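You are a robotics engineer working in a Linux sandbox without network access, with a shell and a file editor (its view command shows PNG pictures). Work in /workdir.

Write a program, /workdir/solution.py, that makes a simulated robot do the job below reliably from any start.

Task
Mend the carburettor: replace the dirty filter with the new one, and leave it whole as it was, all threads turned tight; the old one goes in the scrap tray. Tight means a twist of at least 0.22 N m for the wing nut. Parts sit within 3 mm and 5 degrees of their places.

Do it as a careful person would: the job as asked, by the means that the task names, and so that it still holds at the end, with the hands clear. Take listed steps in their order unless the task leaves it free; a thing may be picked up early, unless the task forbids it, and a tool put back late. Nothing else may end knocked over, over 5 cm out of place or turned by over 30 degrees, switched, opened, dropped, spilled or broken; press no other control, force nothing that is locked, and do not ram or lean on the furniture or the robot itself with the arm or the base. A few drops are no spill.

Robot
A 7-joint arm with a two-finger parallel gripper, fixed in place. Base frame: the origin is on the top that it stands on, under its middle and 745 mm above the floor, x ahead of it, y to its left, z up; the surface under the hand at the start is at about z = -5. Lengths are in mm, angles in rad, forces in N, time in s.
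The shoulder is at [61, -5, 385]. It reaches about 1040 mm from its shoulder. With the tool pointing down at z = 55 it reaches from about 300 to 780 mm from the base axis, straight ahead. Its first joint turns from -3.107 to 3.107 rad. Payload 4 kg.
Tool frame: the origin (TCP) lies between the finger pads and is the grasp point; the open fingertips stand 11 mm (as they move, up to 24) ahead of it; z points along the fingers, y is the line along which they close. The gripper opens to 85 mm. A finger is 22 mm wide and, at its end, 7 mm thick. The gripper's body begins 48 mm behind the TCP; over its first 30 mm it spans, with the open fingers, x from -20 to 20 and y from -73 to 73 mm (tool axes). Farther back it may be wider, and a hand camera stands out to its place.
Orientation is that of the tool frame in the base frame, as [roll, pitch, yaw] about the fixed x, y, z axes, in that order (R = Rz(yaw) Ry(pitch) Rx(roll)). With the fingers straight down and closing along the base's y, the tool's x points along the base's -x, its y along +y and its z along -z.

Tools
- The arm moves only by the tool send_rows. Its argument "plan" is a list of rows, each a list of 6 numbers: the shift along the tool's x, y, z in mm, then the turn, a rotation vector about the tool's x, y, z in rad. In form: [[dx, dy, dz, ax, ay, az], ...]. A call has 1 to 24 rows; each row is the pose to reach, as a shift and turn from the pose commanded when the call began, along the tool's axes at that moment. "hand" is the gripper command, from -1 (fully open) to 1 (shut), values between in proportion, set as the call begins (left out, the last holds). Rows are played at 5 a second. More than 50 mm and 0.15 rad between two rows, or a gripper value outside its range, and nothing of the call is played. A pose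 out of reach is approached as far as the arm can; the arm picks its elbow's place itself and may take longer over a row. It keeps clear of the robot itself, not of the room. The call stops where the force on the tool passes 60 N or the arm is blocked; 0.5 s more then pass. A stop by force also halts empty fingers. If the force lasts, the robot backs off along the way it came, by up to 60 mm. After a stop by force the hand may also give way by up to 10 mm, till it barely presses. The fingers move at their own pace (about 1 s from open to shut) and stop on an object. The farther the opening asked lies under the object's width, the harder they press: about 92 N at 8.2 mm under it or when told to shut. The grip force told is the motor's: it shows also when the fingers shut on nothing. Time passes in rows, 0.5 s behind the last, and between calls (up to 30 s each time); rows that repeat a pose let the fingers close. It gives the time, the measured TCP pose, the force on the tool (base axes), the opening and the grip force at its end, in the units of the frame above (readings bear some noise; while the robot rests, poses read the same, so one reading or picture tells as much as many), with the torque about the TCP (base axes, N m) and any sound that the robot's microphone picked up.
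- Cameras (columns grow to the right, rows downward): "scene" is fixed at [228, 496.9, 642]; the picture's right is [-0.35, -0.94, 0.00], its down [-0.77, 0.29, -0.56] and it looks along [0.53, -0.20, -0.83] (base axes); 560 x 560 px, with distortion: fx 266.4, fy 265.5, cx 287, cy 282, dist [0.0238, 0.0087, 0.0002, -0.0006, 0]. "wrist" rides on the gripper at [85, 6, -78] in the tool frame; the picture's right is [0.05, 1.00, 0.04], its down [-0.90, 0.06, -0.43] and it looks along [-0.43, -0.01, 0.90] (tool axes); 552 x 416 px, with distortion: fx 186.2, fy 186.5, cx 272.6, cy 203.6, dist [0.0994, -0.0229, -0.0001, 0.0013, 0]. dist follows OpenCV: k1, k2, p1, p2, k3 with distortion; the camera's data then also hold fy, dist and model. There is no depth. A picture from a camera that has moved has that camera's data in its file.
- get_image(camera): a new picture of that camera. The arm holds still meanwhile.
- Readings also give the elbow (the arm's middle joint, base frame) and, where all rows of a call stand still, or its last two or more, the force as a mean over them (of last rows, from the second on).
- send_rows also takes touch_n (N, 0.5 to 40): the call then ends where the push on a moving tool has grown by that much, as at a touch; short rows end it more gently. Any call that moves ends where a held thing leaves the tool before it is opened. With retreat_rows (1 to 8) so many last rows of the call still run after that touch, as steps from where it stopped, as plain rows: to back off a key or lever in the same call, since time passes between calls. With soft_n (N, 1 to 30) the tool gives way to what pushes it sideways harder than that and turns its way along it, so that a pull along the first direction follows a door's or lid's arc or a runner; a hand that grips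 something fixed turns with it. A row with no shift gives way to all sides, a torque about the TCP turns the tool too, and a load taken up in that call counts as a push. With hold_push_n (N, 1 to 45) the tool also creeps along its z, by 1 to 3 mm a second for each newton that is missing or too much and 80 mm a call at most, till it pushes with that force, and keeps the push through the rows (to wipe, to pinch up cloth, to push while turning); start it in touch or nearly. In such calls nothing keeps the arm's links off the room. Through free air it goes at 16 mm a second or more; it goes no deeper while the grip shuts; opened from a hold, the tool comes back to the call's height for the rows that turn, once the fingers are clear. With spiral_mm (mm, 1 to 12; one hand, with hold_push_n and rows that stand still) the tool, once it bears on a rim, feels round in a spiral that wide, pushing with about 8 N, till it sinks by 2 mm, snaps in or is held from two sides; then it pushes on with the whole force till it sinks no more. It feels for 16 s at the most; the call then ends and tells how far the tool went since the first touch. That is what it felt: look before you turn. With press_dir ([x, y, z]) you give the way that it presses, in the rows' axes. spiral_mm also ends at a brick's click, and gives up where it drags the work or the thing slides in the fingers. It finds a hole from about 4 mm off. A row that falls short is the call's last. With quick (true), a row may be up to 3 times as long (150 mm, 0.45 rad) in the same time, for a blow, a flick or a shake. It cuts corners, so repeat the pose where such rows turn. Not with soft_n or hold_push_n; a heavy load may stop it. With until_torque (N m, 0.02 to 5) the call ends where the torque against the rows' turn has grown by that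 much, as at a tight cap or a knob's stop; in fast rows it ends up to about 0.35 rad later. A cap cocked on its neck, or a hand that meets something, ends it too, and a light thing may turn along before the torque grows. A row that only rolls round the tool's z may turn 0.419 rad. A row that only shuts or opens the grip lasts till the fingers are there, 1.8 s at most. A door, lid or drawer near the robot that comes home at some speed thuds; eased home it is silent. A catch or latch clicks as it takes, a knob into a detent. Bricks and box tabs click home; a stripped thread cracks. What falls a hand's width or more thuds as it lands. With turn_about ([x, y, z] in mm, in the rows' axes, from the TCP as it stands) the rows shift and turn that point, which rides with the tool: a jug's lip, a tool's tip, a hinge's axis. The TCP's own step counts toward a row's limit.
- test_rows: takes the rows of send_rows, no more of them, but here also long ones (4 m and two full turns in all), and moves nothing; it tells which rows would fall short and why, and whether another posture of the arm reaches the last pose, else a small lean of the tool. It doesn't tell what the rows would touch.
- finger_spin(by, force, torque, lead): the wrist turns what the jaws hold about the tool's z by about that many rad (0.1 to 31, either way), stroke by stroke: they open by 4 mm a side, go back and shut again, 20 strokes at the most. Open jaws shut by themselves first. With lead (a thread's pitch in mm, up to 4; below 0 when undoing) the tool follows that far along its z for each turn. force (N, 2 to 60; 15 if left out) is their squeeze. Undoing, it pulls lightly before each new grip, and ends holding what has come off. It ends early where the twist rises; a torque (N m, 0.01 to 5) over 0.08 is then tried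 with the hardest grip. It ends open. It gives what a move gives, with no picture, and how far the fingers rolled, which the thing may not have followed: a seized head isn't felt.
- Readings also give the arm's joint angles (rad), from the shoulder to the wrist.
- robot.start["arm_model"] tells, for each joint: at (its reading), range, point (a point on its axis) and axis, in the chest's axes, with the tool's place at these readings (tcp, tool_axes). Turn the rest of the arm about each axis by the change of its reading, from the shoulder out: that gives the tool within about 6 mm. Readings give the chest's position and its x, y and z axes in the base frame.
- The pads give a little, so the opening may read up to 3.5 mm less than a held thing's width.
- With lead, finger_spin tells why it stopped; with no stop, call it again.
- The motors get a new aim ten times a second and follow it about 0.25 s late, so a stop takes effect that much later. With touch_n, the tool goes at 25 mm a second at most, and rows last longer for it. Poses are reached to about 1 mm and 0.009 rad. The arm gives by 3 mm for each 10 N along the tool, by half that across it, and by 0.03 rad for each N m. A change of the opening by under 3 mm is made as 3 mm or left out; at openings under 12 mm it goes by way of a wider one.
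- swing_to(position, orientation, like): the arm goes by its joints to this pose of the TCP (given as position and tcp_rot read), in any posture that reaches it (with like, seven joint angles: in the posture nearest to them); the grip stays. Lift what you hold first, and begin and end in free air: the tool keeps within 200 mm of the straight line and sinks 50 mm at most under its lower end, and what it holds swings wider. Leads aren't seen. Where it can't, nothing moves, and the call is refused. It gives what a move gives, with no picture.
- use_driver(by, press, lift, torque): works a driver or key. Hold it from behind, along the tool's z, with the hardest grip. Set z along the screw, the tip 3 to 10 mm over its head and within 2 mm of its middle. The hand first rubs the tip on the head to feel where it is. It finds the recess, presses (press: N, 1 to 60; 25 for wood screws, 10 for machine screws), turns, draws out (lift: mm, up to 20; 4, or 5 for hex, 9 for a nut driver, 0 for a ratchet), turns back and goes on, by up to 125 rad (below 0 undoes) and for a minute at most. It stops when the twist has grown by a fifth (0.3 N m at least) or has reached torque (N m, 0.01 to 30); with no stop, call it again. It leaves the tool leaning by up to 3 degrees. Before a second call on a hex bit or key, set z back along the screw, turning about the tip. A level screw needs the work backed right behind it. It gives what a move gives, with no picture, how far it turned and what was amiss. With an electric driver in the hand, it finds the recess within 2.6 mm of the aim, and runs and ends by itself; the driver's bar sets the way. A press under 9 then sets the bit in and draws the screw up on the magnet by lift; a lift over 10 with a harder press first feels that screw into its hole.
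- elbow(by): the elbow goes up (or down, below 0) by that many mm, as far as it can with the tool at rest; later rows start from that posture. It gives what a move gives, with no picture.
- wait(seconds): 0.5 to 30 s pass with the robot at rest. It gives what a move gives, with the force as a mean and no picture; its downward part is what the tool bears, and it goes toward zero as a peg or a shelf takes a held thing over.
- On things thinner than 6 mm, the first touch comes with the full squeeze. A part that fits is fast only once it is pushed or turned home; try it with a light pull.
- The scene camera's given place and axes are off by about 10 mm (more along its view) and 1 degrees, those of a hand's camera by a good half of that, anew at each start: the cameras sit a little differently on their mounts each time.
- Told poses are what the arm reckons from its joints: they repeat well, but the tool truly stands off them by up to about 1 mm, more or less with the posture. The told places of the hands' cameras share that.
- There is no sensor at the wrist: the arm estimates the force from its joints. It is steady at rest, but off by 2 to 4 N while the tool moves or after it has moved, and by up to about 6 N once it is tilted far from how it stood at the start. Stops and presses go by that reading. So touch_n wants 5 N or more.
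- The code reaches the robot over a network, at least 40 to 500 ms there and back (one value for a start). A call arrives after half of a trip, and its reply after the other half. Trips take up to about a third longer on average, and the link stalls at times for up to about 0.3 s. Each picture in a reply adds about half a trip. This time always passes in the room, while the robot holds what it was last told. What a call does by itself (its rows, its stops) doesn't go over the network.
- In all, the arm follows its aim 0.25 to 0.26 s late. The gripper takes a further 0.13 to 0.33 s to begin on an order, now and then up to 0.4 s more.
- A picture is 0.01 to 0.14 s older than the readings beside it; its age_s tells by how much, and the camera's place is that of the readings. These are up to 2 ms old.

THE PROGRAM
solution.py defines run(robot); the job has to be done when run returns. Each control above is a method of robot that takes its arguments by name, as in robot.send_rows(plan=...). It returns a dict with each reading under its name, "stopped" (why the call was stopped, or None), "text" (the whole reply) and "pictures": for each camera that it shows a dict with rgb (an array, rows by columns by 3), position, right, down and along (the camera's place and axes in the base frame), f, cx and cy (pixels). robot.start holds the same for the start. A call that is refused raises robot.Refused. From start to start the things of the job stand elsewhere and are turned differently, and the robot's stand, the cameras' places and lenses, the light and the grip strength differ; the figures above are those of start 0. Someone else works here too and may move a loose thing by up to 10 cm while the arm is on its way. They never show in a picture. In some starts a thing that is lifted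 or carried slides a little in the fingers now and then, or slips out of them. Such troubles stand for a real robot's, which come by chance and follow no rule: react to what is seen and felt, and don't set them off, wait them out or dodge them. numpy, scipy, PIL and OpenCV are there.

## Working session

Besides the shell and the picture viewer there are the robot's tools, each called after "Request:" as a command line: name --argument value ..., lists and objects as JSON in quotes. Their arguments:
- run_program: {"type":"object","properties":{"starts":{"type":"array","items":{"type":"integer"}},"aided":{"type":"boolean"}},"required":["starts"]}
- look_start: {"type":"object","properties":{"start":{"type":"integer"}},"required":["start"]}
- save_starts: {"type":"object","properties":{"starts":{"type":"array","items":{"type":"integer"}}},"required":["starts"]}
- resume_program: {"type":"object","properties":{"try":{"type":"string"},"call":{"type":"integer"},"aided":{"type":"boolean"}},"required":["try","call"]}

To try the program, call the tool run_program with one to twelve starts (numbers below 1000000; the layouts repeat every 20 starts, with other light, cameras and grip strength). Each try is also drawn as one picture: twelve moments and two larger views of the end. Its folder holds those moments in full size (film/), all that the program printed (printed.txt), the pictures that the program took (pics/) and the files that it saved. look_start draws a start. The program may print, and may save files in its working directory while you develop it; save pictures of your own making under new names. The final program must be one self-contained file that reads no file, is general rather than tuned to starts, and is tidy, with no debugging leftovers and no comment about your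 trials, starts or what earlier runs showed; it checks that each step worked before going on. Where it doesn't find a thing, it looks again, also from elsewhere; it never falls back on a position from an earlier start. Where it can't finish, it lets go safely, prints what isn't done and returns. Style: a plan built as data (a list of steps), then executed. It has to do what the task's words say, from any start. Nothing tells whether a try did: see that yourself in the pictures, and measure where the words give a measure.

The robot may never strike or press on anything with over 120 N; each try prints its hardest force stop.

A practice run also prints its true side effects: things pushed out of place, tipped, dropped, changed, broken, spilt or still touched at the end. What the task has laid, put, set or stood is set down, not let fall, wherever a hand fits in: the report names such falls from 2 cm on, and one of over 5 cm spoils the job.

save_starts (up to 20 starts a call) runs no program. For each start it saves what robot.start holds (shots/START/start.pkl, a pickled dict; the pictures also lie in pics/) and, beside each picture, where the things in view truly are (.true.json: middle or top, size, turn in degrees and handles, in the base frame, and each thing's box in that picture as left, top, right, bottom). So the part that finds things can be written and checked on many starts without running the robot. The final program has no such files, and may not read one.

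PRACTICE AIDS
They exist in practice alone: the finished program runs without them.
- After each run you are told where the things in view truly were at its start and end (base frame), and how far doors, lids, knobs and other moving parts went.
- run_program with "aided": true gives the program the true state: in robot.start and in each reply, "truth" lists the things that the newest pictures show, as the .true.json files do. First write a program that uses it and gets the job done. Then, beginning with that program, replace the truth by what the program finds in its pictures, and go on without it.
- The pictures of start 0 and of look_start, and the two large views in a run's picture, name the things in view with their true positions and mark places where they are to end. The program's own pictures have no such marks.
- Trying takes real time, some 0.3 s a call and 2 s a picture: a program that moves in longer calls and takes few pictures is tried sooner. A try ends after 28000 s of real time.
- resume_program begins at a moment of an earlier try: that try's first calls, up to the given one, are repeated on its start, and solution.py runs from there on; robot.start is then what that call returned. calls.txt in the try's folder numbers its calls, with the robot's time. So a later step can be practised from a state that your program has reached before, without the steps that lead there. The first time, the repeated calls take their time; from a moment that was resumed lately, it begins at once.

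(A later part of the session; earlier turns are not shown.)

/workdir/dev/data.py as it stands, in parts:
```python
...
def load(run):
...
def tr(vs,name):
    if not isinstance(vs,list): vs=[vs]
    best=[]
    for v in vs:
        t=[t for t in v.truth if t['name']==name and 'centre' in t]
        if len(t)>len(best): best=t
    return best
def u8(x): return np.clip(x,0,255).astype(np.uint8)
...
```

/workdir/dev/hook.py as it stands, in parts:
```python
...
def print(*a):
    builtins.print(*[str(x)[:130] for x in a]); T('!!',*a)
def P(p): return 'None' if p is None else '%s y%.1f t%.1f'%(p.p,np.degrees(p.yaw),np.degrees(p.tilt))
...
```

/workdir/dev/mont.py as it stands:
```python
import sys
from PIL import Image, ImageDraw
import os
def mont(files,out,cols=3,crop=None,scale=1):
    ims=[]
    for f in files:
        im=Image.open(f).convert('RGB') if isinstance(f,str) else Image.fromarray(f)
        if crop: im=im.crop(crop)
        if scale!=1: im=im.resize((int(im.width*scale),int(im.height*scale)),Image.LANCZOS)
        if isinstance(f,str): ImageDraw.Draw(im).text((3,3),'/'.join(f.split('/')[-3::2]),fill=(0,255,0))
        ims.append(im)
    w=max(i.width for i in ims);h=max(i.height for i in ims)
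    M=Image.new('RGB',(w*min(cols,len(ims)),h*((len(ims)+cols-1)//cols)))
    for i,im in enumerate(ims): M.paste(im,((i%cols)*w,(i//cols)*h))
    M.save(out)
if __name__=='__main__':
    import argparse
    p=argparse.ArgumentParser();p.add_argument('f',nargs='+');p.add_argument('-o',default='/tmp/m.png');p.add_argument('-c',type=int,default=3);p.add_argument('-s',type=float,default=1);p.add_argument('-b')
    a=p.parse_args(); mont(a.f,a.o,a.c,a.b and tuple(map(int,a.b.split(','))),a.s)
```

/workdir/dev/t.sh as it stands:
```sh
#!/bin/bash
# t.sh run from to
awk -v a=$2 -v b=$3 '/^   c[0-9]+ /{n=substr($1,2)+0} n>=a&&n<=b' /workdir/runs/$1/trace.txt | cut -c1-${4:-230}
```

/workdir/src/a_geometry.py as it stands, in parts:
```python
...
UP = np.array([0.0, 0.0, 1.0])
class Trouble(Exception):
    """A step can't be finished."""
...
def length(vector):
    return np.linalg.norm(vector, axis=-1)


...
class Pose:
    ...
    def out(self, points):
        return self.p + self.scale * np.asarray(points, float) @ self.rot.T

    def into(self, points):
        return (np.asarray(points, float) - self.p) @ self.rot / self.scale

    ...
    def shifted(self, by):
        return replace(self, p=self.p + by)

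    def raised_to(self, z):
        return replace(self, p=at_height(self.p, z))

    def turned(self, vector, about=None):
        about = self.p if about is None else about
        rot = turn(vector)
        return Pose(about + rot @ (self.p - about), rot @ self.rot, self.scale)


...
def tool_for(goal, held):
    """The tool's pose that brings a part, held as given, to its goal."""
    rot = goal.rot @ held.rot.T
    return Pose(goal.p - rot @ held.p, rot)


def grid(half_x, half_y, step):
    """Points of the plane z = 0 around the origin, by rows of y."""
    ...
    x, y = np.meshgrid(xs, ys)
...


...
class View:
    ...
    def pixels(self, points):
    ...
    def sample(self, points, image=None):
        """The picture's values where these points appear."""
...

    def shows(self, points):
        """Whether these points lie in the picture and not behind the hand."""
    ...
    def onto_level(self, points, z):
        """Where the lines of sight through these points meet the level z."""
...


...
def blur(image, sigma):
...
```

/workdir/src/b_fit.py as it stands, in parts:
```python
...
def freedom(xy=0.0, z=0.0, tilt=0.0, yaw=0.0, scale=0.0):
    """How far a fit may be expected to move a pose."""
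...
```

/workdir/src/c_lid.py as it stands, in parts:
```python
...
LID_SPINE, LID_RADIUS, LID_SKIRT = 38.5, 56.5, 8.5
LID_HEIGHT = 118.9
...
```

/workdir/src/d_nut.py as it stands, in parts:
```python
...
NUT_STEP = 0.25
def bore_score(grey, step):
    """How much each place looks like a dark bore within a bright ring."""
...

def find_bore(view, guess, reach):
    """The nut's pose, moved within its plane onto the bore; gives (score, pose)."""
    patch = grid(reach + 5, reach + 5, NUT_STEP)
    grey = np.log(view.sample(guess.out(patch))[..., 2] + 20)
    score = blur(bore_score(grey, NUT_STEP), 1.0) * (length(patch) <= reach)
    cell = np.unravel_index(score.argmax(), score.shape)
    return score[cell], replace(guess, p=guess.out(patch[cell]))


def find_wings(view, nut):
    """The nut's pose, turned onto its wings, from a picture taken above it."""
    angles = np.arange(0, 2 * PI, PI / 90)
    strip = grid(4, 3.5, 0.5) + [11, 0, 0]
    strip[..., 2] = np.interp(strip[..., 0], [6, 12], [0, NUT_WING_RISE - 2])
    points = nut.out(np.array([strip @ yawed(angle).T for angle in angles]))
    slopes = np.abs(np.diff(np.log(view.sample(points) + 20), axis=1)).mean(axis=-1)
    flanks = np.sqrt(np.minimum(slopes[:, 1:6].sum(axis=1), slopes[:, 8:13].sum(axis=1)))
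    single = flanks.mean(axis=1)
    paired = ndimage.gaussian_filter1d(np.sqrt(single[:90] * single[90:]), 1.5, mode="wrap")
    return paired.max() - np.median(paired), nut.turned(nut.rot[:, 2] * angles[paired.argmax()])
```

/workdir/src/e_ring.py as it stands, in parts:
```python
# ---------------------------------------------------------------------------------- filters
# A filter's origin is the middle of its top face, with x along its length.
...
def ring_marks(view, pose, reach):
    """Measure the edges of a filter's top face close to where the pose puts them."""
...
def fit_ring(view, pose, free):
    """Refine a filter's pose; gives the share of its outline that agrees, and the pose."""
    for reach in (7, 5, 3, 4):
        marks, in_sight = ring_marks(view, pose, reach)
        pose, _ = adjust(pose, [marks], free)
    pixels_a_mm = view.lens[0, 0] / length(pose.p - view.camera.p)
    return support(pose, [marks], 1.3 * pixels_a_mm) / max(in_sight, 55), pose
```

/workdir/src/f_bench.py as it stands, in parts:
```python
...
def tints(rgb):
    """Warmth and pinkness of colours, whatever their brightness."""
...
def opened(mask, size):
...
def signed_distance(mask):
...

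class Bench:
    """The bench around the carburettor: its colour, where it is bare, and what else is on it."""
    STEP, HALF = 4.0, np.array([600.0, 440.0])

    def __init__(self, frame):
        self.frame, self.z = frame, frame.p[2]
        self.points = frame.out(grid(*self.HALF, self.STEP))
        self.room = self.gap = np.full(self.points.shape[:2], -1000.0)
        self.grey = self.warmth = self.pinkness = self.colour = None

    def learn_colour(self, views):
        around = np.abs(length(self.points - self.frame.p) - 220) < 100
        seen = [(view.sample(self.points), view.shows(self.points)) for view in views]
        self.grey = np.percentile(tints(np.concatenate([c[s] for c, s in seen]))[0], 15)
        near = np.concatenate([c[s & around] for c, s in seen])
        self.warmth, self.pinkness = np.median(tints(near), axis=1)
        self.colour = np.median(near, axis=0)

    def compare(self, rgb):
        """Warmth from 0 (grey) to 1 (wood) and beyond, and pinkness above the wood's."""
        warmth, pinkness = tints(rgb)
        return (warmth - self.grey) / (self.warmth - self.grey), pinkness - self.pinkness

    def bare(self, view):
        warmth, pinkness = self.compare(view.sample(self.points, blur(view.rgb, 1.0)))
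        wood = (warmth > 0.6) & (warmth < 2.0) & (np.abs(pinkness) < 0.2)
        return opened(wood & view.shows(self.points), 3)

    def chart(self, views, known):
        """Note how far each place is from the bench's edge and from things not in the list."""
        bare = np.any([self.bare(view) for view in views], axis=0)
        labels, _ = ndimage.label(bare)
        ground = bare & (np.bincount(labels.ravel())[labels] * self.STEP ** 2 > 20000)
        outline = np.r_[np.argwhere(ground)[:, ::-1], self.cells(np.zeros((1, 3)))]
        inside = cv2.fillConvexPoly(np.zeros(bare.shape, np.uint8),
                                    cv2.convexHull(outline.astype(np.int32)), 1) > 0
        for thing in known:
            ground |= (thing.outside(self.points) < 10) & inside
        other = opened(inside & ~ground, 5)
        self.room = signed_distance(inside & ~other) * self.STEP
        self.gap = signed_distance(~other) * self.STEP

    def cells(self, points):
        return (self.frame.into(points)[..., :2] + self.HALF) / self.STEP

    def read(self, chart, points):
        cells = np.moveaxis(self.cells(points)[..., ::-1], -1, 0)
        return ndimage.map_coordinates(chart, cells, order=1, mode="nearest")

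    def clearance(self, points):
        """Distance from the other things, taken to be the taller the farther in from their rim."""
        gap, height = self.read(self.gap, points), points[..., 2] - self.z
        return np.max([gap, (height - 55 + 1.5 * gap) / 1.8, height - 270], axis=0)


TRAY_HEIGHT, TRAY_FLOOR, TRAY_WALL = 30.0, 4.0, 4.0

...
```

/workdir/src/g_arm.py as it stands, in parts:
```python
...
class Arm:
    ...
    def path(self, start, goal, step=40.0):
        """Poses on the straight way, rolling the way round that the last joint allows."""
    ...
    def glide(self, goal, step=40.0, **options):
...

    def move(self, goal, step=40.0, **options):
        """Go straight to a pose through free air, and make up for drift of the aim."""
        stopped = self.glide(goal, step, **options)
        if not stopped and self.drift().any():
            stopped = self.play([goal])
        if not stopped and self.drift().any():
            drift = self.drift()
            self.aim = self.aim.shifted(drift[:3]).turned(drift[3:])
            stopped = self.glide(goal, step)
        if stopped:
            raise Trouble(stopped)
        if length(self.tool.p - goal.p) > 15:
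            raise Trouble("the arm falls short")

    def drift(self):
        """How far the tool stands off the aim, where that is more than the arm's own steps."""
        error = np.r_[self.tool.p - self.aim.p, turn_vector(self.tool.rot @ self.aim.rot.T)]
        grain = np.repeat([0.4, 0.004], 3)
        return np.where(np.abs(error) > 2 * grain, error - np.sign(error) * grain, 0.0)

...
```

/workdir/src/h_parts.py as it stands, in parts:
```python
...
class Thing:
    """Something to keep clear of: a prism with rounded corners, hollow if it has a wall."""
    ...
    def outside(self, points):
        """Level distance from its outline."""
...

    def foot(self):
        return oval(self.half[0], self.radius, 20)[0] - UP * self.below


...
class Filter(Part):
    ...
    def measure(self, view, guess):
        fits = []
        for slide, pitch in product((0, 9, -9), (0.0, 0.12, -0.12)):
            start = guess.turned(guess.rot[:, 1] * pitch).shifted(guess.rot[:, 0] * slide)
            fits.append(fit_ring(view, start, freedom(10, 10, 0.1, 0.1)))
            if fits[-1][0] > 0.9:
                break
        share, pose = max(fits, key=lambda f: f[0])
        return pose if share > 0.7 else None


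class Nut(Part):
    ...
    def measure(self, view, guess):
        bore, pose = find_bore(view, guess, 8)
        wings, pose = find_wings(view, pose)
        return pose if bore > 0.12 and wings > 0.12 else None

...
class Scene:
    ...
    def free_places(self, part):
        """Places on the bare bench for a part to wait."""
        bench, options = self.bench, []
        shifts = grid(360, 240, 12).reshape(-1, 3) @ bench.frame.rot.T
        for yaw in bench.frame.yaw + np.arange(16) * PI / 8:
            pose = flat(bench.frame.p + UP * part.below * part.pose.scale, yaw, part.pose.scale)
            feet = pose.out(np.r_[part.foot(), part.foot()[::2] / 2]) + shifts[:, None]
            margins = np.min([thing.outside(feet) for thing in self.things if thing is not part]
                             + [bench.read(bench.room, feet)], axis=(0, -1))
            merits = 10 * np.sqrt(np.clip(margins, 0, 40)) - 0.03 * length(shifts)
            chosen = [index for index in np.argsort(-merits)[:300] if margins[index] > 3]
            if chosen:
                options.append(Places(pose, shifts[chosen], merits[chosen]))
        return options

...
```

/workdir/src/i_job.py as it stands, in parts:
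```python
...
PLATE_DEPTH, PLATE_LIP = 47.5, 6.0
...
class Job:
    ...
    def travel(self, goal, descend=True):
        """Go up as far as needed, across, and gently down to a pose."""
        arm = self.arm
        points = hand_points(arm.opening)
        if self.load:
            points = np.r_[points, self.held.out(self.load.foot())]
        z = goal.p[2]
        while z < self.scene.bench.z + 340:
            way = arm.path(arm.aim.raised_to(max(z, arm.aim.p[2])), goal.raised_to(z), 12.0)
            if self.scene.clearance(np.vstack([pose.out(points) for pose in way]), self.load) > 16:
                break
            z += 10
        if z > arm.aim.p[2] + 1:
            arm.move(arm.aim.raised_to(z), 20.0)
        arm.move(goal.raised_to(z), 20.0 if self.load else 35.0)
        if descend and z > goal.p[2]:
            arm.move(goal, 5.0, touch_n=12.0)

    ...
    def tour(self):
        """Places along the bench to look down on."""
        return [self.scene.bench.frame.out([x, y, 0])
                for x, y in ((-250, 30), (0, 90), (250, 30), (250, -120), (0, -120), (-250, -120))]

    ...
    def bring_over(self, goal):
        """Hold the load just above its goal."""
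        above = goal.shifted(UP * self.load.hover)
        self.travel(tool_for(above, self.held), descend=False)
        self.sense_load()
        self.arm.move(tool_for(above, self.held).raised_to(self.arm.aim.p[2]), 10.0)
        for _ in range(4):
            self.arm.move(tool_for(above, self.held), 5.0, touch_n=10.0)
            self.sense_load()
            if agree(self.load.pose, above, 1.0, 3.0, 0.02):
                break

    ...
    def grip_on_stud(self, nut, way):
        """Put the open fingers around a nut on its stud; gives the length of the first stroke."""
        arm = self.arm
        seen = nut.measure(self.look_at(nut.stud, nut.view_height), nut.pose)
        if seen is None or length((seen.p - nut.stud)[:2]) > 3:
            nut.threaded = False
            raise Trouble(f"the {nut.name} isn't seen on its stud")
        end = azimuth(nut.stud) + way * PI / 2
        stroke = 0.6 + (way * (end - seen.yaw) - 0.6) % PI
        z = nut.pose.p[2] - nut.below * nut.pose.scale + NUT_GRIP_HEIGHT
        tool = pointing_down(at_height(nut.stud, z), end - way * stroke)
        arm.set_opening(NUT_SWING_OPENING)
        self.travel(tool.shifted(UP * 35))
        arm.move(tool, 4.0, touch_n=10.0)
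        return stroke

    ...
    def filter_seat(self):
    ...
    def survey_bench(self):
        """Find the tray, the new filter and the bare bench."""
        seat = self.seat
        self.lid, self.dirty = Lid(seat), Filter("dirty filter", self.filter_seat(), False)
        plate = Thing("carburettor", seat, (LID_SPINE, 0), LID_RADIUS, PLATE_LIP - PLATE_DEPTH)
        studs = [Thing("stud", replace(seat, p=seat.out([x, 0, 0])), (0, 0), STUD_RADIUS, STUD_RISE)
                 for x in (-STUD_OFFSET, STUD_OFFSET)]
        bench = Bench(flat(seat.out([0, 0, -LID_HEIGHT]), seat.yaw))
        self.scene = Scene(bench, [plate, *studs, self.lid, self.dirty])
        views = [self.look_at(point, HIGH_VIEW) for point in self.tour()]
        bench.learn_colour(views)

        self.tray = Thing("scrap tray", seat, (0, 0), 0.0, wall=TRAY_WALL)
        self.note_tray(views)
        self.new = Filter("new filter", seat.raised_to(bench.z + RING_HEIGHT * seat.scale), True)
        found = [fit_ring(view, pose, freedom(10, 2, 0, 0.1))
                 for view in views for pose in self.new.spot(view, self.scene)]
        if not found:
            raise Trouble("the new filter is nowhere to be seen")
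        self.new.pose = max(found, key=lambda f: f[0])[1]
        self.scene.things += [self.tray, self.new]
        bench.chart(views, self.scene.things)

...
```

View /tmp/m.png

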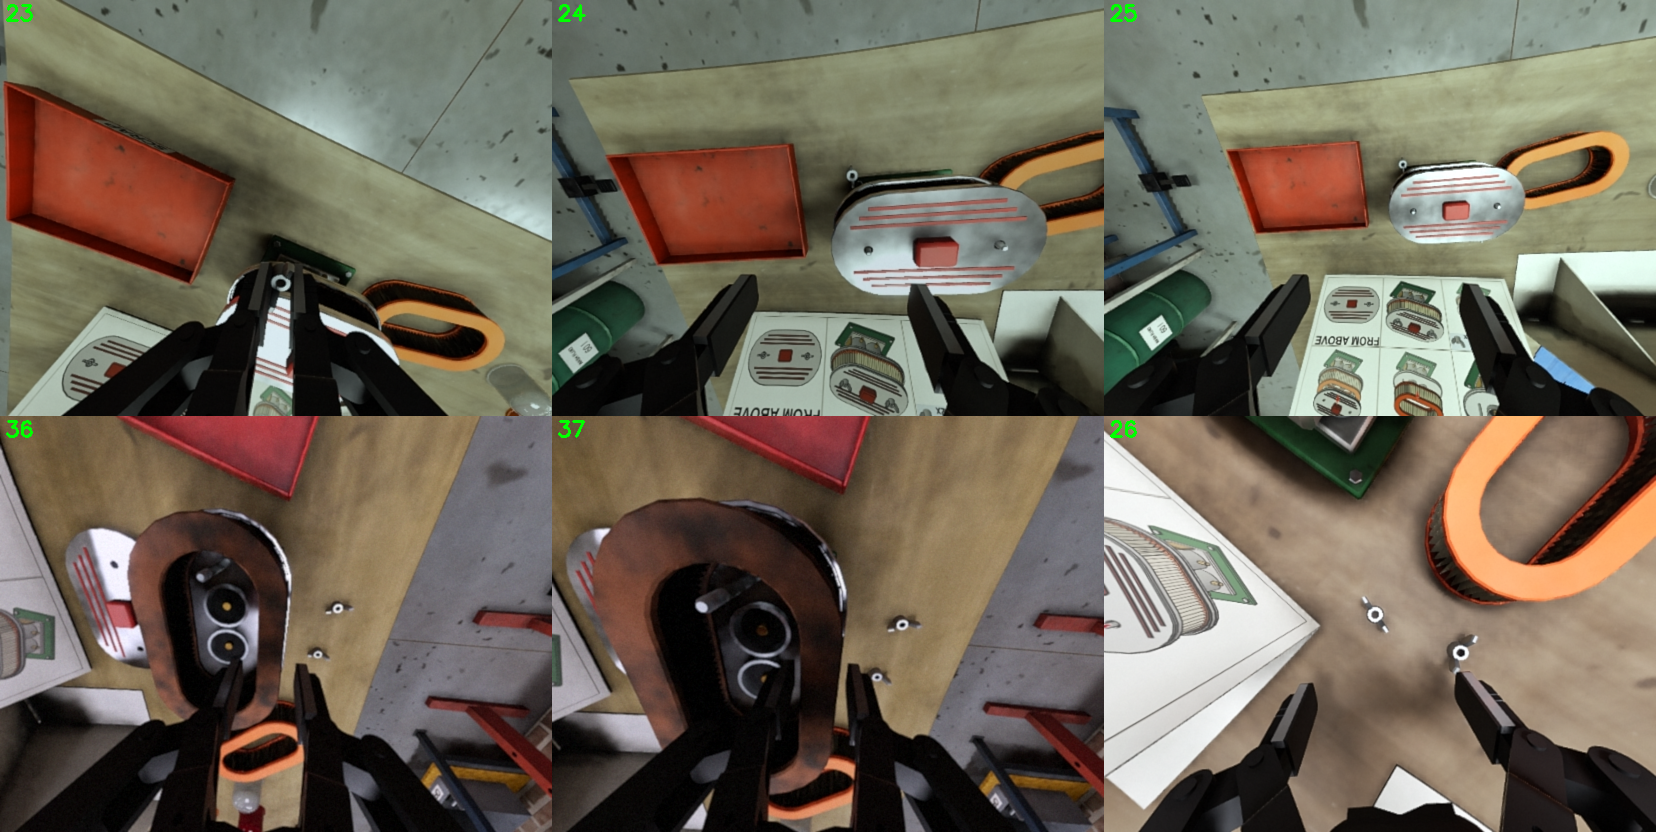

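```bash
cd /workdir && python3 - <<'E'
import sys; sys.path.insert(0,'/workdir/dev')
from data import *
ims=[]
for r in ('012_start0','012_start6','012_start10'):
    vs=load('/workdir/runs/'+r); last={}
    for i,v in enumerate(vs):
        for t in v.truth:
            if 'leaflet' in t['name'] and 'centre' in t:
                k=(t['centre'],t['yaw'])
                if last.get(t['name'])!=k: print(r,i,v.st['time'],t['name'],k,t['size'])
                last[t['name']]=k
        if 'sense_load' in v.tag and v.opening<16:
            t=min(tr(v,'wing nut'),key=lambda t:length(t['centre']-v.tool.p))
            print('   ',i,v.tool.into(t['centre']),t['tilt'],v.opening)
            ims.append(u8(v.sample(v.tool.out(grid(20,20,0.2).transpose(1,0,2)[::-1]+[0,0,16.3]))))
mont(ims,'/tmp/m.png',8)
E
dev/t.sh 012_start10 124 143 | grep -v find_ | cut -c1-150; dev/t.sh 012_start6 88 97 | cut -c1-190
```

```text
012_start0 0 5.9 carburettor leaflet ([285.0, 111.0, 127.0], 128.0) [420.0, 193.0, 265.0]
012_start0 8 45.8 kit box leaflet ([624.0, -208.0, 127.0], -50.0) [420.0, 193.0, 265.0]
    18 [ 1.23  0.62 16.7 ] 0 13.3
    19 [ 1.3   0.69 16.61] 0 13.3
    22 [ 0.38  0.47 17.1 ] 0 13.3
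    23 [ 0.89  0.53 17.1 ] 0 13.3
    24 [ 0.6   0.12 16.7 ] 0 13.3
012_start6 0 4.7 carburettor leaflet ([210.0, -395.0, 131.0], 35.0) [420.0, 193.0, 265.0]
012_start6 0 4.7 kit box leaflet ([-184.0, -707.0, 131.0], -136.0) [420.0, 193.0, 265.0]
    18 [-3.95  0.3  14.61] 3 13.3
    19 [-3.61 -0.19 14.9 ] 3 13.3
    20 [-3.74 -0.24 14.9 ] 3 13.3
    23 [ 0.09 -1.03 17.19] 0 13.3
    24 [ 0.44 -0.11 17.5 ] 0 13.3
    25 [ 0.17 -0.24 17.1 ] 0 13.3
012_start6 26 398.9 kit box leaflet ([-244.0, -722.0, 131.0], -133.0) [420.0, 193.0, 265.0]
012_start10 0 15.3 carburettor leaflet ([337.0, -70.0, 129.0], 88.0) [420.0, 193.0, 265.0]
012_start10 8 64.8 kit box leaflet ([397.0, -521.0, 129.0], -88.0) [420.0, 193.0, 265.0]
    18 [ 0.19 -0.   15.8 ] 0 12.8
    19 [-0.06  0.32 15.8 ] 0 12.8
    20 [ 0.25  0.35 15.7 ] 0 12.8
    23 [-0.1   0.13 17.3 ] 0 12.8
012_start10 32 491.3 kit box leaflet ([394.0, -528.0, 129.0], -88.0) [420.0, 193.0, 265.0]
012_start10 34 506.5 carburettor leaflet ([296.0, -88.0, 129.0], 77.0) [420.0, 193.0, 265.0]
   c124 park_load/bring_over/move t 265.1 [ 542.5 -225.9   65.8] y-155.6 t0.1 F [-2.3, -0.6, -0.8] Mz -0.13 w 12.8 g 46.4 q7 -2.17 el 626
   c125 park_load/bring_over/move t 267.4 [ 542.1 -226.3   31.8] y-155.6 t0.1 F [-0.7, -0.5, 0.3] Mz -0.1 w 12.8 g 46.0 q7 -2.16 el 603
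   c126 PIC 19 bring_over/sense_load/look
 * track left wing nut [ 543.2 -225.5   14.9] y-155.6 t0.3 d [ 1.1 -4.8  0. ] TRUE [542.0, -226.0, 16.0] y-176.0 t0 z[7.0, 25.0]
   c127 park_load/bring_over/move t 268.8 [ 541.6 -221.1   32. ] y-155.6 t0.1 F [-0.1, -1.3, -0.3] Mz -0.09 w 12.8 g 45.5 q7 -2.17 el 604
   c128 park_load/bring_over/move t 269.7 [ 541.4 -221.2   31.7] y-155.6 t0.1 F [-0.1, -1.3, -0.3] Mz -0.1 w 12.8 g 45.6 q7 -2.17 el 604
   c129 PIC 20 bring_over/sense_load/look
 * track left wing nut [ 542.5 -220.4   14.8] y-155.6 t0.3 d [0. 0. 0.] TRUE [541.0, -221.0, 16.0] y-176.0 t0 z[7.0, 25.0]
 * lower left wing nut goal [ 541.8 -220.2    6.3] y-155.5 t0.0 tool z 23.2
   c130 park_load/lower/feel t 272.2 [ 541.7 -221.2   20.8] y-155.6 t0.1 F [-1.2, -1.3, 1.2] Mz -0.03 w 12.8 g 46.4 q7 -2.16 el 596 stopped in row 7: 
   c131 park_load/release/set_opening t 273.7 [ 541.7 -221.2   20.7] y-155.6 t0.1 F [-1.1, -1.1, 1.0] Mz -0.03 w 30.0 g 0.1 q7 -2.16 el 596
   c132 park_load/release/move t 275.6 [ 541.7 -220.8   66. ] y-155.6 t0.1 F [-2.7, -0.7, -2.2] Mz -0.18 w 30.0 g 0.0 q7 -2.16 el 628
   c133 park_load/release/move t 276.6 [ 541.6 -220.8   65.7] y-155.6 t0.1 F [-2.6, -0.7, -2.3] Mz -0.18 w 30.0 g 0.1 q7 -2.16 el 628
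   c134 park_load/release/move t 277.7 [ 541.6 -220.8   65.8] y-155.6 t0.1 F [-2.7, -0.7, -2.2] Mz -0.18 w 30.0 g 0.0 q7 -2.16 el 628
   c135 look_at/travel/move t 279.2 [ 540.7 -221.1  109.7] y-155.6 t0.1 F [-0.1, -1.2, -3.0] Mz -0.18 w 30.0 g 0.1 q7 -2.16 el 654
   c136 look_at/travel/move t 283.5 [ 469.8 -181.7  109.5] y-24.8 t0.5 F [0.1, -2.5, -1.0] Mz -0.22 w 30.0 g 0.1 q7 -0.55 el 675
   c137 look_at/travel/move t 284.4 [ 469.9 -181.6  109.3] y-24.8 t0.5 F [0.0, -2.5, -1.1] Mz -0.21 w 30.0 g 0.1 q7 -0.55 el 674
   c138 look_at/travel/move t 285.5 [ 470.  -181.6  109.4] y-24.8 t0.5 F [0.1, -2.5, -1.1] Mz -0.22 w 30.0 g 0.1 q7 -0.55 el 674
   c139 look_at/travel/move t 287.0 [ 470.3 -181.5   99.7] y-24.8 t0.5 F [-0.9, -2.6, -1.7] Mz -0.04 w 30.0 g 0.1 q7 -0.55 el 669
   c140 look_at/travel/move t 287.9 [ 470.3 -181.5   99.7] y-24.8 t0.5 F [-1.0, -2.6, -1.7] Mz -0.04 w 30.0 g 0.0 q7 -0.55 el 669
   c141 look_at/travel/move t 289.1 [ 470.3 -181.6   99.6] y-24.8 t0.3 F [-0.5, -2.6, -1.9] Mz -0.2 w 30.0 g 0.1 q7 -0.54 el 667
   c142 locate/look_at/set_opening t 291.0 [ 470.3 -181.6   99.6] y-24.8 t0.3 F [-0.6, -2.6, -1.9] Mz -0.19 w 84.8 g 0.1 q7 -0.54 el 667
   c143 PIC 21 locate/look_at/look
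 * measure left wing nut [ 541.8 -221.2    3.9] y4.4 t0.3 d [-1.1 -0.8  0. ] TRUE [542.0, -221.0, 5.0] y-176.0 t0 z[-4.0, 14.0]
===== take off the right wing nut call 143
   c88 unscrew/thread_holds/feel t 186.5 [ 314.7 -593.   159.4] y23.3 t0.3 F [0.5, -0.1, 0.7] Mz -0.27 w 13.3 g 54.8 q7 1.10 el 524
   c89 bring_over/travel/move t 188.8 [ 315.3 -592.2  182. ] y23.3 t0.3 F [-0.5, -0.2, 0.6] Mz -0.15 w 13.3 g 54.2 q7 1.11 el 536
   c90 bring_over/travel/move t 189.8 [ 315.1 -592.1  181.7] y23.3 t0.3 F [-0.4, -0.3, 0.5] Mz -0.16 w 13.3 g 54.7 q7 1.11 el 536
   c91 bring_over/travel/move t 191.0 [ 314.9 -593.5  182.1] y23.3 t0.3 F [-0.5, -0.2, 0.9] Mz -0.16 w 13.3 g 53.8 q7 1.11 el 536
   c92 bring_over/travel/move t 195.0 [  48.8 -698.2  181.6] y-23.9 t0.6 F [0.2, -0.9, 1.2] Mz -0.15 w 13.3 g 54.6 q7 0.91 el 507
   c93 PIC 18 bring_over/sense_load/look
      find_bore 1.17
 * track left wing nut [  43.  -695.7  165. ] y-23.9 t0.3 d [-6.1  2.2 -0. ] TRUE [45.0, -697.0, 167.0] y-41.0 t3 z[157.0, 177.0]
   c94 park_load/bring_over/move t 196.7 [  54.8 -700.5  182.1] y-23.9 t0.6 F [-1.7, -1.0, 1.5] Mz -0.09 w 13.3 g 54.7 q7 0.91 el 505
   c95 park_load/bring_over/move t 202.3 [  55.  -700.4   65.4] y-23.8 t0.6 F [0.6, 0.2, 1.3] Mz 0.0 w 13.3 g 55.3 q7 0.86 el 446
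   c96 park_load/bring_over/move t 204.7 [  55.3 -700.5   31.9] y-23.8 t0.6 F [0.0, 1.2, 1.5] Mz 0.03 w 13.3 g 54.6 q7 0.87 el 427
   c97 PIC 19 bring_over/sense_load/look
      find_bore 0.58
 * track left wing nut [  49.8 -698.2   15.3] y-23.8 t0.3 d [ 0.2 -0.1  0. ] TRUE [52.0, -699.0, 17.0] y-42.0 t3 z[7.0, 27.0]
```

View /tmp/m.png

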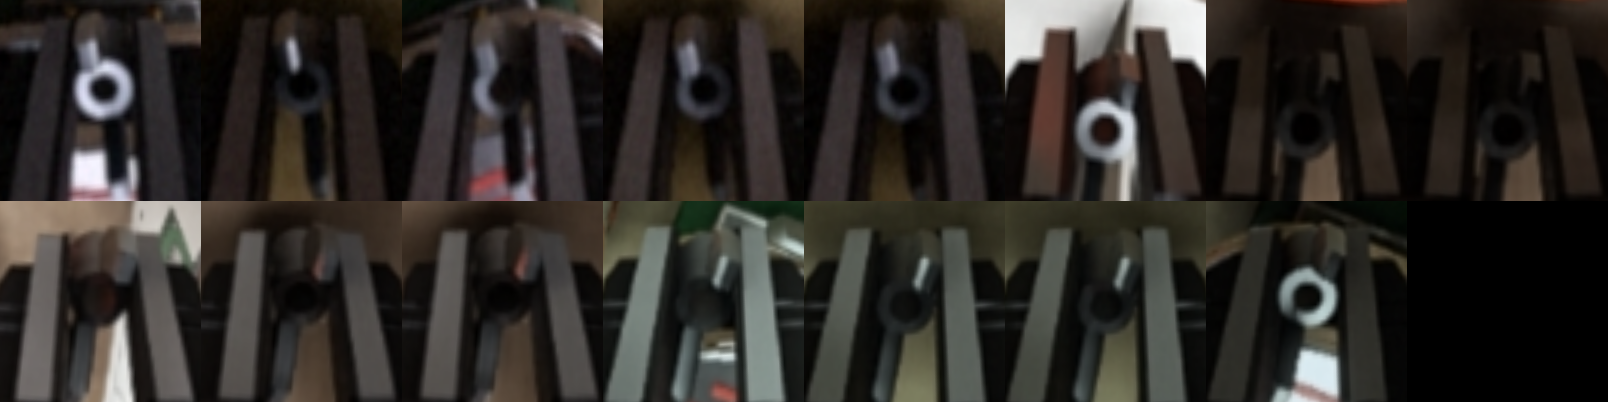

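```bash
cd /workdir && ls runs/012_start10; grep pickle runs/012_start10/trace.txt | head -2; cat >> dev/data.py <<'E'
def job_at(run,k=-1):
    fs=sorted(glob.glob(f'/workdir/runs/{run}/job_*.pkl'),key=lambda s:int(s.split('_')[-1][:-4]))
    return pickle.load(open(fs[k],'rb'))
def draw(im,v,pts,col,z=1):
    for u in v.pixels(pts).reshape(-1,2): cv2.circle(im,tuple(int(round((c+.5)*z-.5)) for c in u),1,col,-1)
def chart_image(j,vs):
    B=j.scene.bench; P=B.points
    acc=np.zeros(P.shape); W=np.zeros(P.shape[:2])+1e-30
    for v in [v for v in vs if 'survey_bench' in v.tag]:
        w=v.shows(P)*np.exp(-length((P-v.camera.p)[...,:2])/15); acc+=v.sample(P)*w[...,None]; W+=w
    im=cv2.resize(u8(acc/W[...,None]),None,fx=2,fy=2)
    for m,c in ((B.room>0,(0,255,0)),(B.gap<0,(255,0,255))):
        cv2.drawContours(im,cv2.findContours(cv2.resize(m.astype(np.uint8),None,fx=2,fy=2),cv2.RETR_LIST,1)[0],-1,c,1)
    for t in j.scene.things:
        m=t.outside(P)<0
        cv2.drawContours(im,cv2.findContours(cv2.resize(m.astype(np.uint8),None,fx=2,fy=2),cv2.RETR_LIST,1)[0],-1,(0,0,255),1)
    return im[::-1].copy()
E
python3 - <<'E'
import sys; sys.path.insert(0,'/workdir/dev')
from data import *
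ims=[]
for r in ('012_start0','012_start6','012_start10'):
    vs=load('/workdir/runs/'+r); j=job_at(r); ims.append(chart_image(j,vs))
for r,ks in (('012_start0',(35,36,37)),('012_start6',(-3,-2,-1))):
    vs=load('/workdir/runs/'+r); j=job_at(r)
    for k in ks:
        v=vs[k]; p=j.filter_seat(); m,n=ring_marks(v,p,4)
        im=u8(255*(v.rgb/255)**0.6).copy(); draw(im,v,p.out(m.points),(0,255,0)); draw(im,v,v.camera.out(m.rays*100),(0,255,255)); ims.append(im)
        s,q=fit_ring(v,p,freedom(10,10,.1,.1)); print(n,len(m.points),s,q.p-p.p,q.tilt)
mont(ims,'/tmp/m.png',3)
E
```

```text
calls.txt
film
film.png
job_0.pkl
job_143.pkl
job_34.pkl
job_5.pkl
job_55.pkl
job_59.pkl
log.pkl
pics
printed.txt
solution.py
trace.txt
99 99 0.84 [-0.33 -0.64  0.52] 0.009751378723661462
74 74 0.8378378378378378 [-0.58  0.94 -0.2 ] 0.040984223579167686
49 49 0.6 [0.11 0.18 0.52] 0.0055197484410972626
100 99 0.86 [ 0.06 -0.63  1.16] 0.016729693338495066
64 64 0.875 [ 0.19 -0.06  1.69] 0.018286303018436104
48 48 0.6545454545454545 [0.08 0.56 2.1 ] 0.0211681384801743
```

View /tmp/m.png

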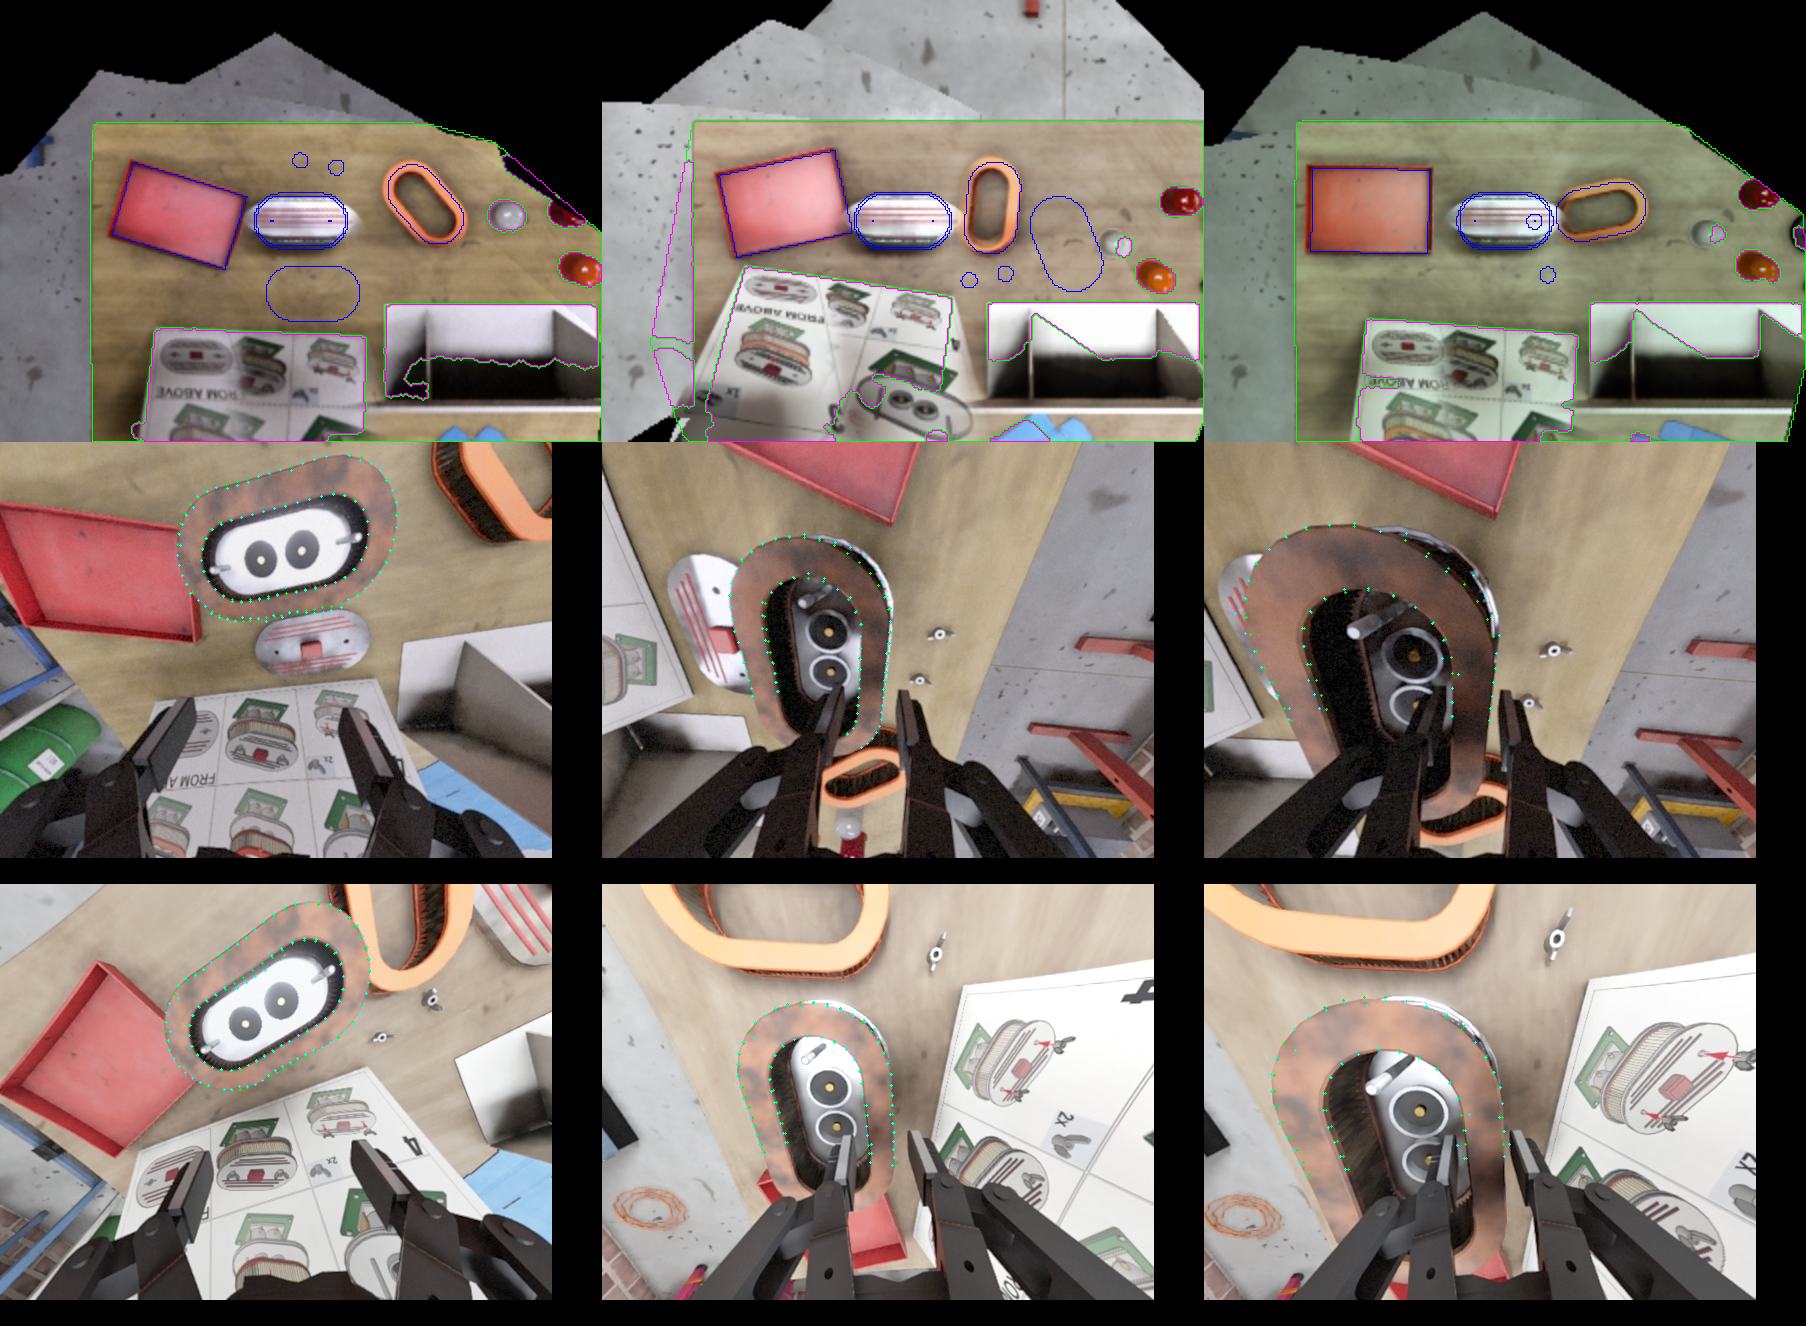

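```bash
cd /workdir && cat > dev/ed.py <<'E'
def sub(f,a,b):
    f='/workdir/src/'+f; s=open(f).read(); assert s.count(a)==1,(f,a,s.count(a)); open(f,'w').write(s.replace(a,b))
def between(f,a,b,new):
    f='/workdir/src/'+f; s=open(f).read(); i=s.index(a); j=s.index(b,i+1) if b else len(s); open(f,'w').write(s[:i]+new+s[j:])
E
python3 - <<'E'
import sys; sys.path.insert(0,'/workdir/dev')
from ed import *
between('f_bench.py','class Bench','TRAY_HEIGHT,','''class Bench:
    """The bench around the carburettor: its colour, where it is bare, and what else is on it."""
    STEP, HALF = np.array([4.0, 4.0, 15.0]), np.array([600.0, 440.0, 0.0])
    TALLEST, CEILING = 270.0, 330.0

    def __init__(self, frame):
        self.frame, self.z = frame, frame.p[2]
        self.points = frame.out(grid(*self.HALF[:2], self.STEP[0]))
        self.grey = self.warmth = self.pinkness = self.colour = None
        self.room = self.edge = self.space = None

    def learn_colour(self, views):
        around = np.abs(length(self.points - self.frame.p) - 200) < 80
        seen = [(view.sample(self.points), view.shows(self.points)) for view in views]
        self.grey = np.percentile(tints(np.concatenate([c[s] for c, s in seen]))[0], 15)
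        near = np.concatenate([c[s & around] for c, s in seen])
        warmth, pinkness = tints(near)
        warm = warmth > (self.grey + np.median(warmth)) / 2 + 0.03
        self.colour = np.median(near[warm & (pinkness < np.percentile(pinkness[warm], 20) + 0.12)],
                                axis=0)
        self.warmth, self.pinkness = tints(self.colour)

    def compare(self, rgb):
        """Warmth from 0 (grey) to 1 (wood) and beyond, and pinkness above the wood's."""
        warmth, pinkness = tints(rgb)
        return (warmth - self.grey) / (self.warmth - self.grey), pinkness - self.pinkness

    def is_wood(self, rgb):
        warmth, pinkness = self.compare(rgb)
        return ((warmth > 0.62) & (warmth < 2.0) & (np.abs(pinkness) < 0.2)
                & (rgb[..., 0] > 0.45 * self.colour[0]))

    def chart(self, views, known):
        """Chart the room on the bench, and the space that things not in the list may take up."""
        votes, unblocked = 0.0, []
        for view in views:
            shown = view.shows(self.points)
            hidden = np.any([thing.hides(view, self.points) for thing in known], axis=0)
            wood = opened(self.is_wood(view.sample(self.points, blur(view.rgb, 1.0))) | hidden, 7)
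            nearness = np.exp(-length((self.points - view.camera.p)[..., :2]) / 100)
            votes += nearness * (shown & ~hidden) * np.where(wood, 1, -2)
            unblocked.append(wood & shown)
        ground = (votes > 0) | np.any([thing.outside(self.points) < 10 for thing in known], axis=0)
        labels, _ = ndimage.label(opened(ground, 7))
        ground = labels == labels[len(labels) // 2, labels.shape[1] // 2]
        outline = np.r_[np.argwhere(ground)[:, ::-1], self.cells(np.zeros((1, 3)))[:, :2]]
        inside = cv2.fillConvexPoly(np.zeros(ground.shape, np.uint8),
                                    cv2.convexHull(outline.astype(np.int32)), 1) > 0
        other = opened(inside & ~ground, 5)
        self.edge = signed_distance(inside)[None] * self.STEP[0]
        self.room = signed_distance(inside & ~other)[None] * self.STEP[0]

        empty = []
        for height in np.arange(0, self.CEILING, self.STEP[2]):
            seen_through = [self.read((mask & ground)[None] * 1.0,
                                      view.onto_level(self.points + UP * height, self.z)) > 0.9
                            for view, mask in zip(views, unblocked)]
            empty.append(~other | np.any(seen_through, axis=0) | (height > self.TALLEST))
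        self.space = ndimage.distance_transform_edt(np.logical_and.accumulate(empty[::-1])[::-1],
                                                    self.STEP[::-1])

    def cells(self, points):
        return (self.frame.into(points) + self.HALF) / self.STEP

    def read(self, chart, points):
        cells = np.moveaxis(self.cells(points)[..., ::-1], -1, 0)
        return ndimage.map_coordinates(chart, cells, order=1, mode="nearest")

    def clearance(self, points):
        if self.space is None:
            return points[..., 2] - self.z - self.TALLEST
        return self.read(self.space, points) - 6


''')
sub('h_parts.py','''    def foot(self):''','''    def hides(self, view, points):
        """Whether it stands between the camera and these points."""
        levels = self.pose.p[2] + np.linspace(-self.below, 0, 3) * self.pose.scale
        return np.any([(self.outside(view.onto_level(points, z)) < 4) & (points[..., 2] < z)
                       for z in levels], axis=0)

    def foot(self):''')
sub('i_job.py','((-250, 30), (0, 90), (250, 30), (250, -120), (0, -120), (-250, -120))','((-250, 0), (0, 60), (250, 0), (250, -220), (0, -220), (-250, -220))')
sub('i_job.py','Thing("scrap tray", seat, (0, 0), 0.0, wall=TRAY_WALL)','Thing("scrap tray", seat, (0, 0), 0.0, 0.0, TRAY_HEIGHT, TRAY_WALL)')
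sub('i_job.py','''plate = Thing("carburettor", seat, (LID_SPINE, 0), LID_RADIUS, PLATE_LIP - PLATE_DEPTH)''','''plate = Thing("carburettor", replace(seat, p=seat.out(-UP * PLATE_DEPTH)), (LID_SPINE, 0),
                      LID_RADIUS, PLATE_LIP, LID_HEIGHT - PLATE_DEPTH - 10)''')
sub('e_ring.py','max(in_sight, 55)','max(in_sight, 40)')
between('d_nut.py','def find_bore','def find_wings','''def find_bore(view, guess, allowed):
    """The nut's pose, moved within its plane onto the bore; gives (score, pose)."""
    points = guess.out(grid(15, 15, NUT_STEP))
    grey = np.log(view.sample(points)[..., 2] + 20)
    score = blur(bore_score(grey, NUT_STEP), 1.0) * allowed(points) * (length(points - guess.p) < 10)
    cell = np.unravel_index(score.argmax(), score.shape)
    return score[cell], replace(guess, p=points[cell])


''')
between('h_parts.py','''        bore, pose = find_bore(view, guess, 8)
        wings''','# ------','''        bore, pose = find_bore(view, guess, view.shows)
        wings, pose = find_wings(view, pose)
        return pose if bore > 0.12 and wings > 0.12 else None

    def track(self, view, guess):
        """Between shut fingers it may mirror nothing but darkness, and then counts as unmoved."""
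        play = max(view.opening - self.width, 0) / 2 + 1
        bore, pose = find_bore(view, guess, lambda at: np.abs(view.tool.into(at)[..., 1]) < play)
        if play < 3:
            return pose if bore > 0.25 else guess
        return pose if bore > 0.12 else None


''')
sub('h_parts.py','return pose if share > 0.7 else None','return pose if share > (0.75 if self.new else 0.6) else None')
between('g_arm.py','    def move(','    def drift','''    def move(self, goal, step=40.0, exact=False, **options):
        """Go straight to a pose through free air, and make up for drift of the aim."""
        stopped = self.glide(goal, step, **options)
        drift = self.drift()
        if not stopped and drift.any():
            self.aim = self.aim.shifted(drift[:3]).turned(drift[3:])
            stopped = exact and self.glide(goal, step)
        if stopped:
            raise Trouble(stopped)
        if length(self.tool.p - goal.p) > 15:
            raise Trouble("the arm falls short")

''')
sub('i_job.py','arm.move(goal.raised_to(z), 20.0 if self.load else 35.0)','arm.move(goal.raised_to(z), 20.0 if self.load else 35.0, exact=True)')
sub('i_job.py','self.arm.move(tool_for(above, self.held), 5.0, touch_n=10.0)','self.arm.move(tool_for(above, self.held), 5.0, exact=True, touch_n=10.0)')
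sub('i_job.py','arm.move(tool, 4.0, touch_n=10.0)','arm.move(tool, 4.0, exact=True, touch_n=10.0)')
sub('h_parts.py','''            merits = 10 * np.sqrt(np.clip(margins, 0, 40)) - 0.03 * length(shifts)''','''            merits = (10 * np.sqrt(np.clip(margins, 0, 60)) - 0.03 * length(shifts)
                      + 0.2 * np.minimum(bench.read(bench.edge, pose.p + shifts), 110))''')
E
python3 - <<'E'
import sys,time; sys.path.insert(0,'/workdir/dev')
from data import *
ims=[];h=[]
for r in ('012_start0','012_start6','012_start10'):
    vs=load('/workdir/runs/'+r); j=job_at(r,3); sv=[v for v in vs if 'survey_bench' in v.tag]
    t=time.time(); B=Bench(j.scene.bench.frame); B.learn_colour(sv); j.tray.below=30
    j.scene.things[0]=Thing("carburettor", replace(j.seat, p=j.seat.out(-UP * PLATE_DEPTH)), (LID_SPINE, 0),LID_RADIUS, PLATE_LIP, LID_HEIGHT - PLATE_DEPTH - 10)
    B.chart(sv,j.scene.things); j.scene.bench=B; print(time.time()-t,B.colour,B.grey,B.warmth)
    ims.append(chart_image(j,vs)); h.append(cv2.resize(cv2.applyColorMap(u8((B.space==0).sum(0)*13),cv2.COLORMAP_TURBO)[::-1,:,::-1],None,fx=2,fy=2))
mont(ims+h,'/tmp/m.png',3)
E
```

```text
2.0615336894989014 [139.11 117.71  85.97] -0.03410424 0.4682951Traceback (most recent call last):
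  File "<stdin>", line 9, in <module>
  File "/workdir/dev/data.py", line 52, in chart_image
    for m,c in ((B.room>0,(0,255,0)),(B.gap<0,(255,0,255))):
                                      ^^^^^
AttributeError: 'Bench' object has no attribute 'gap'
```

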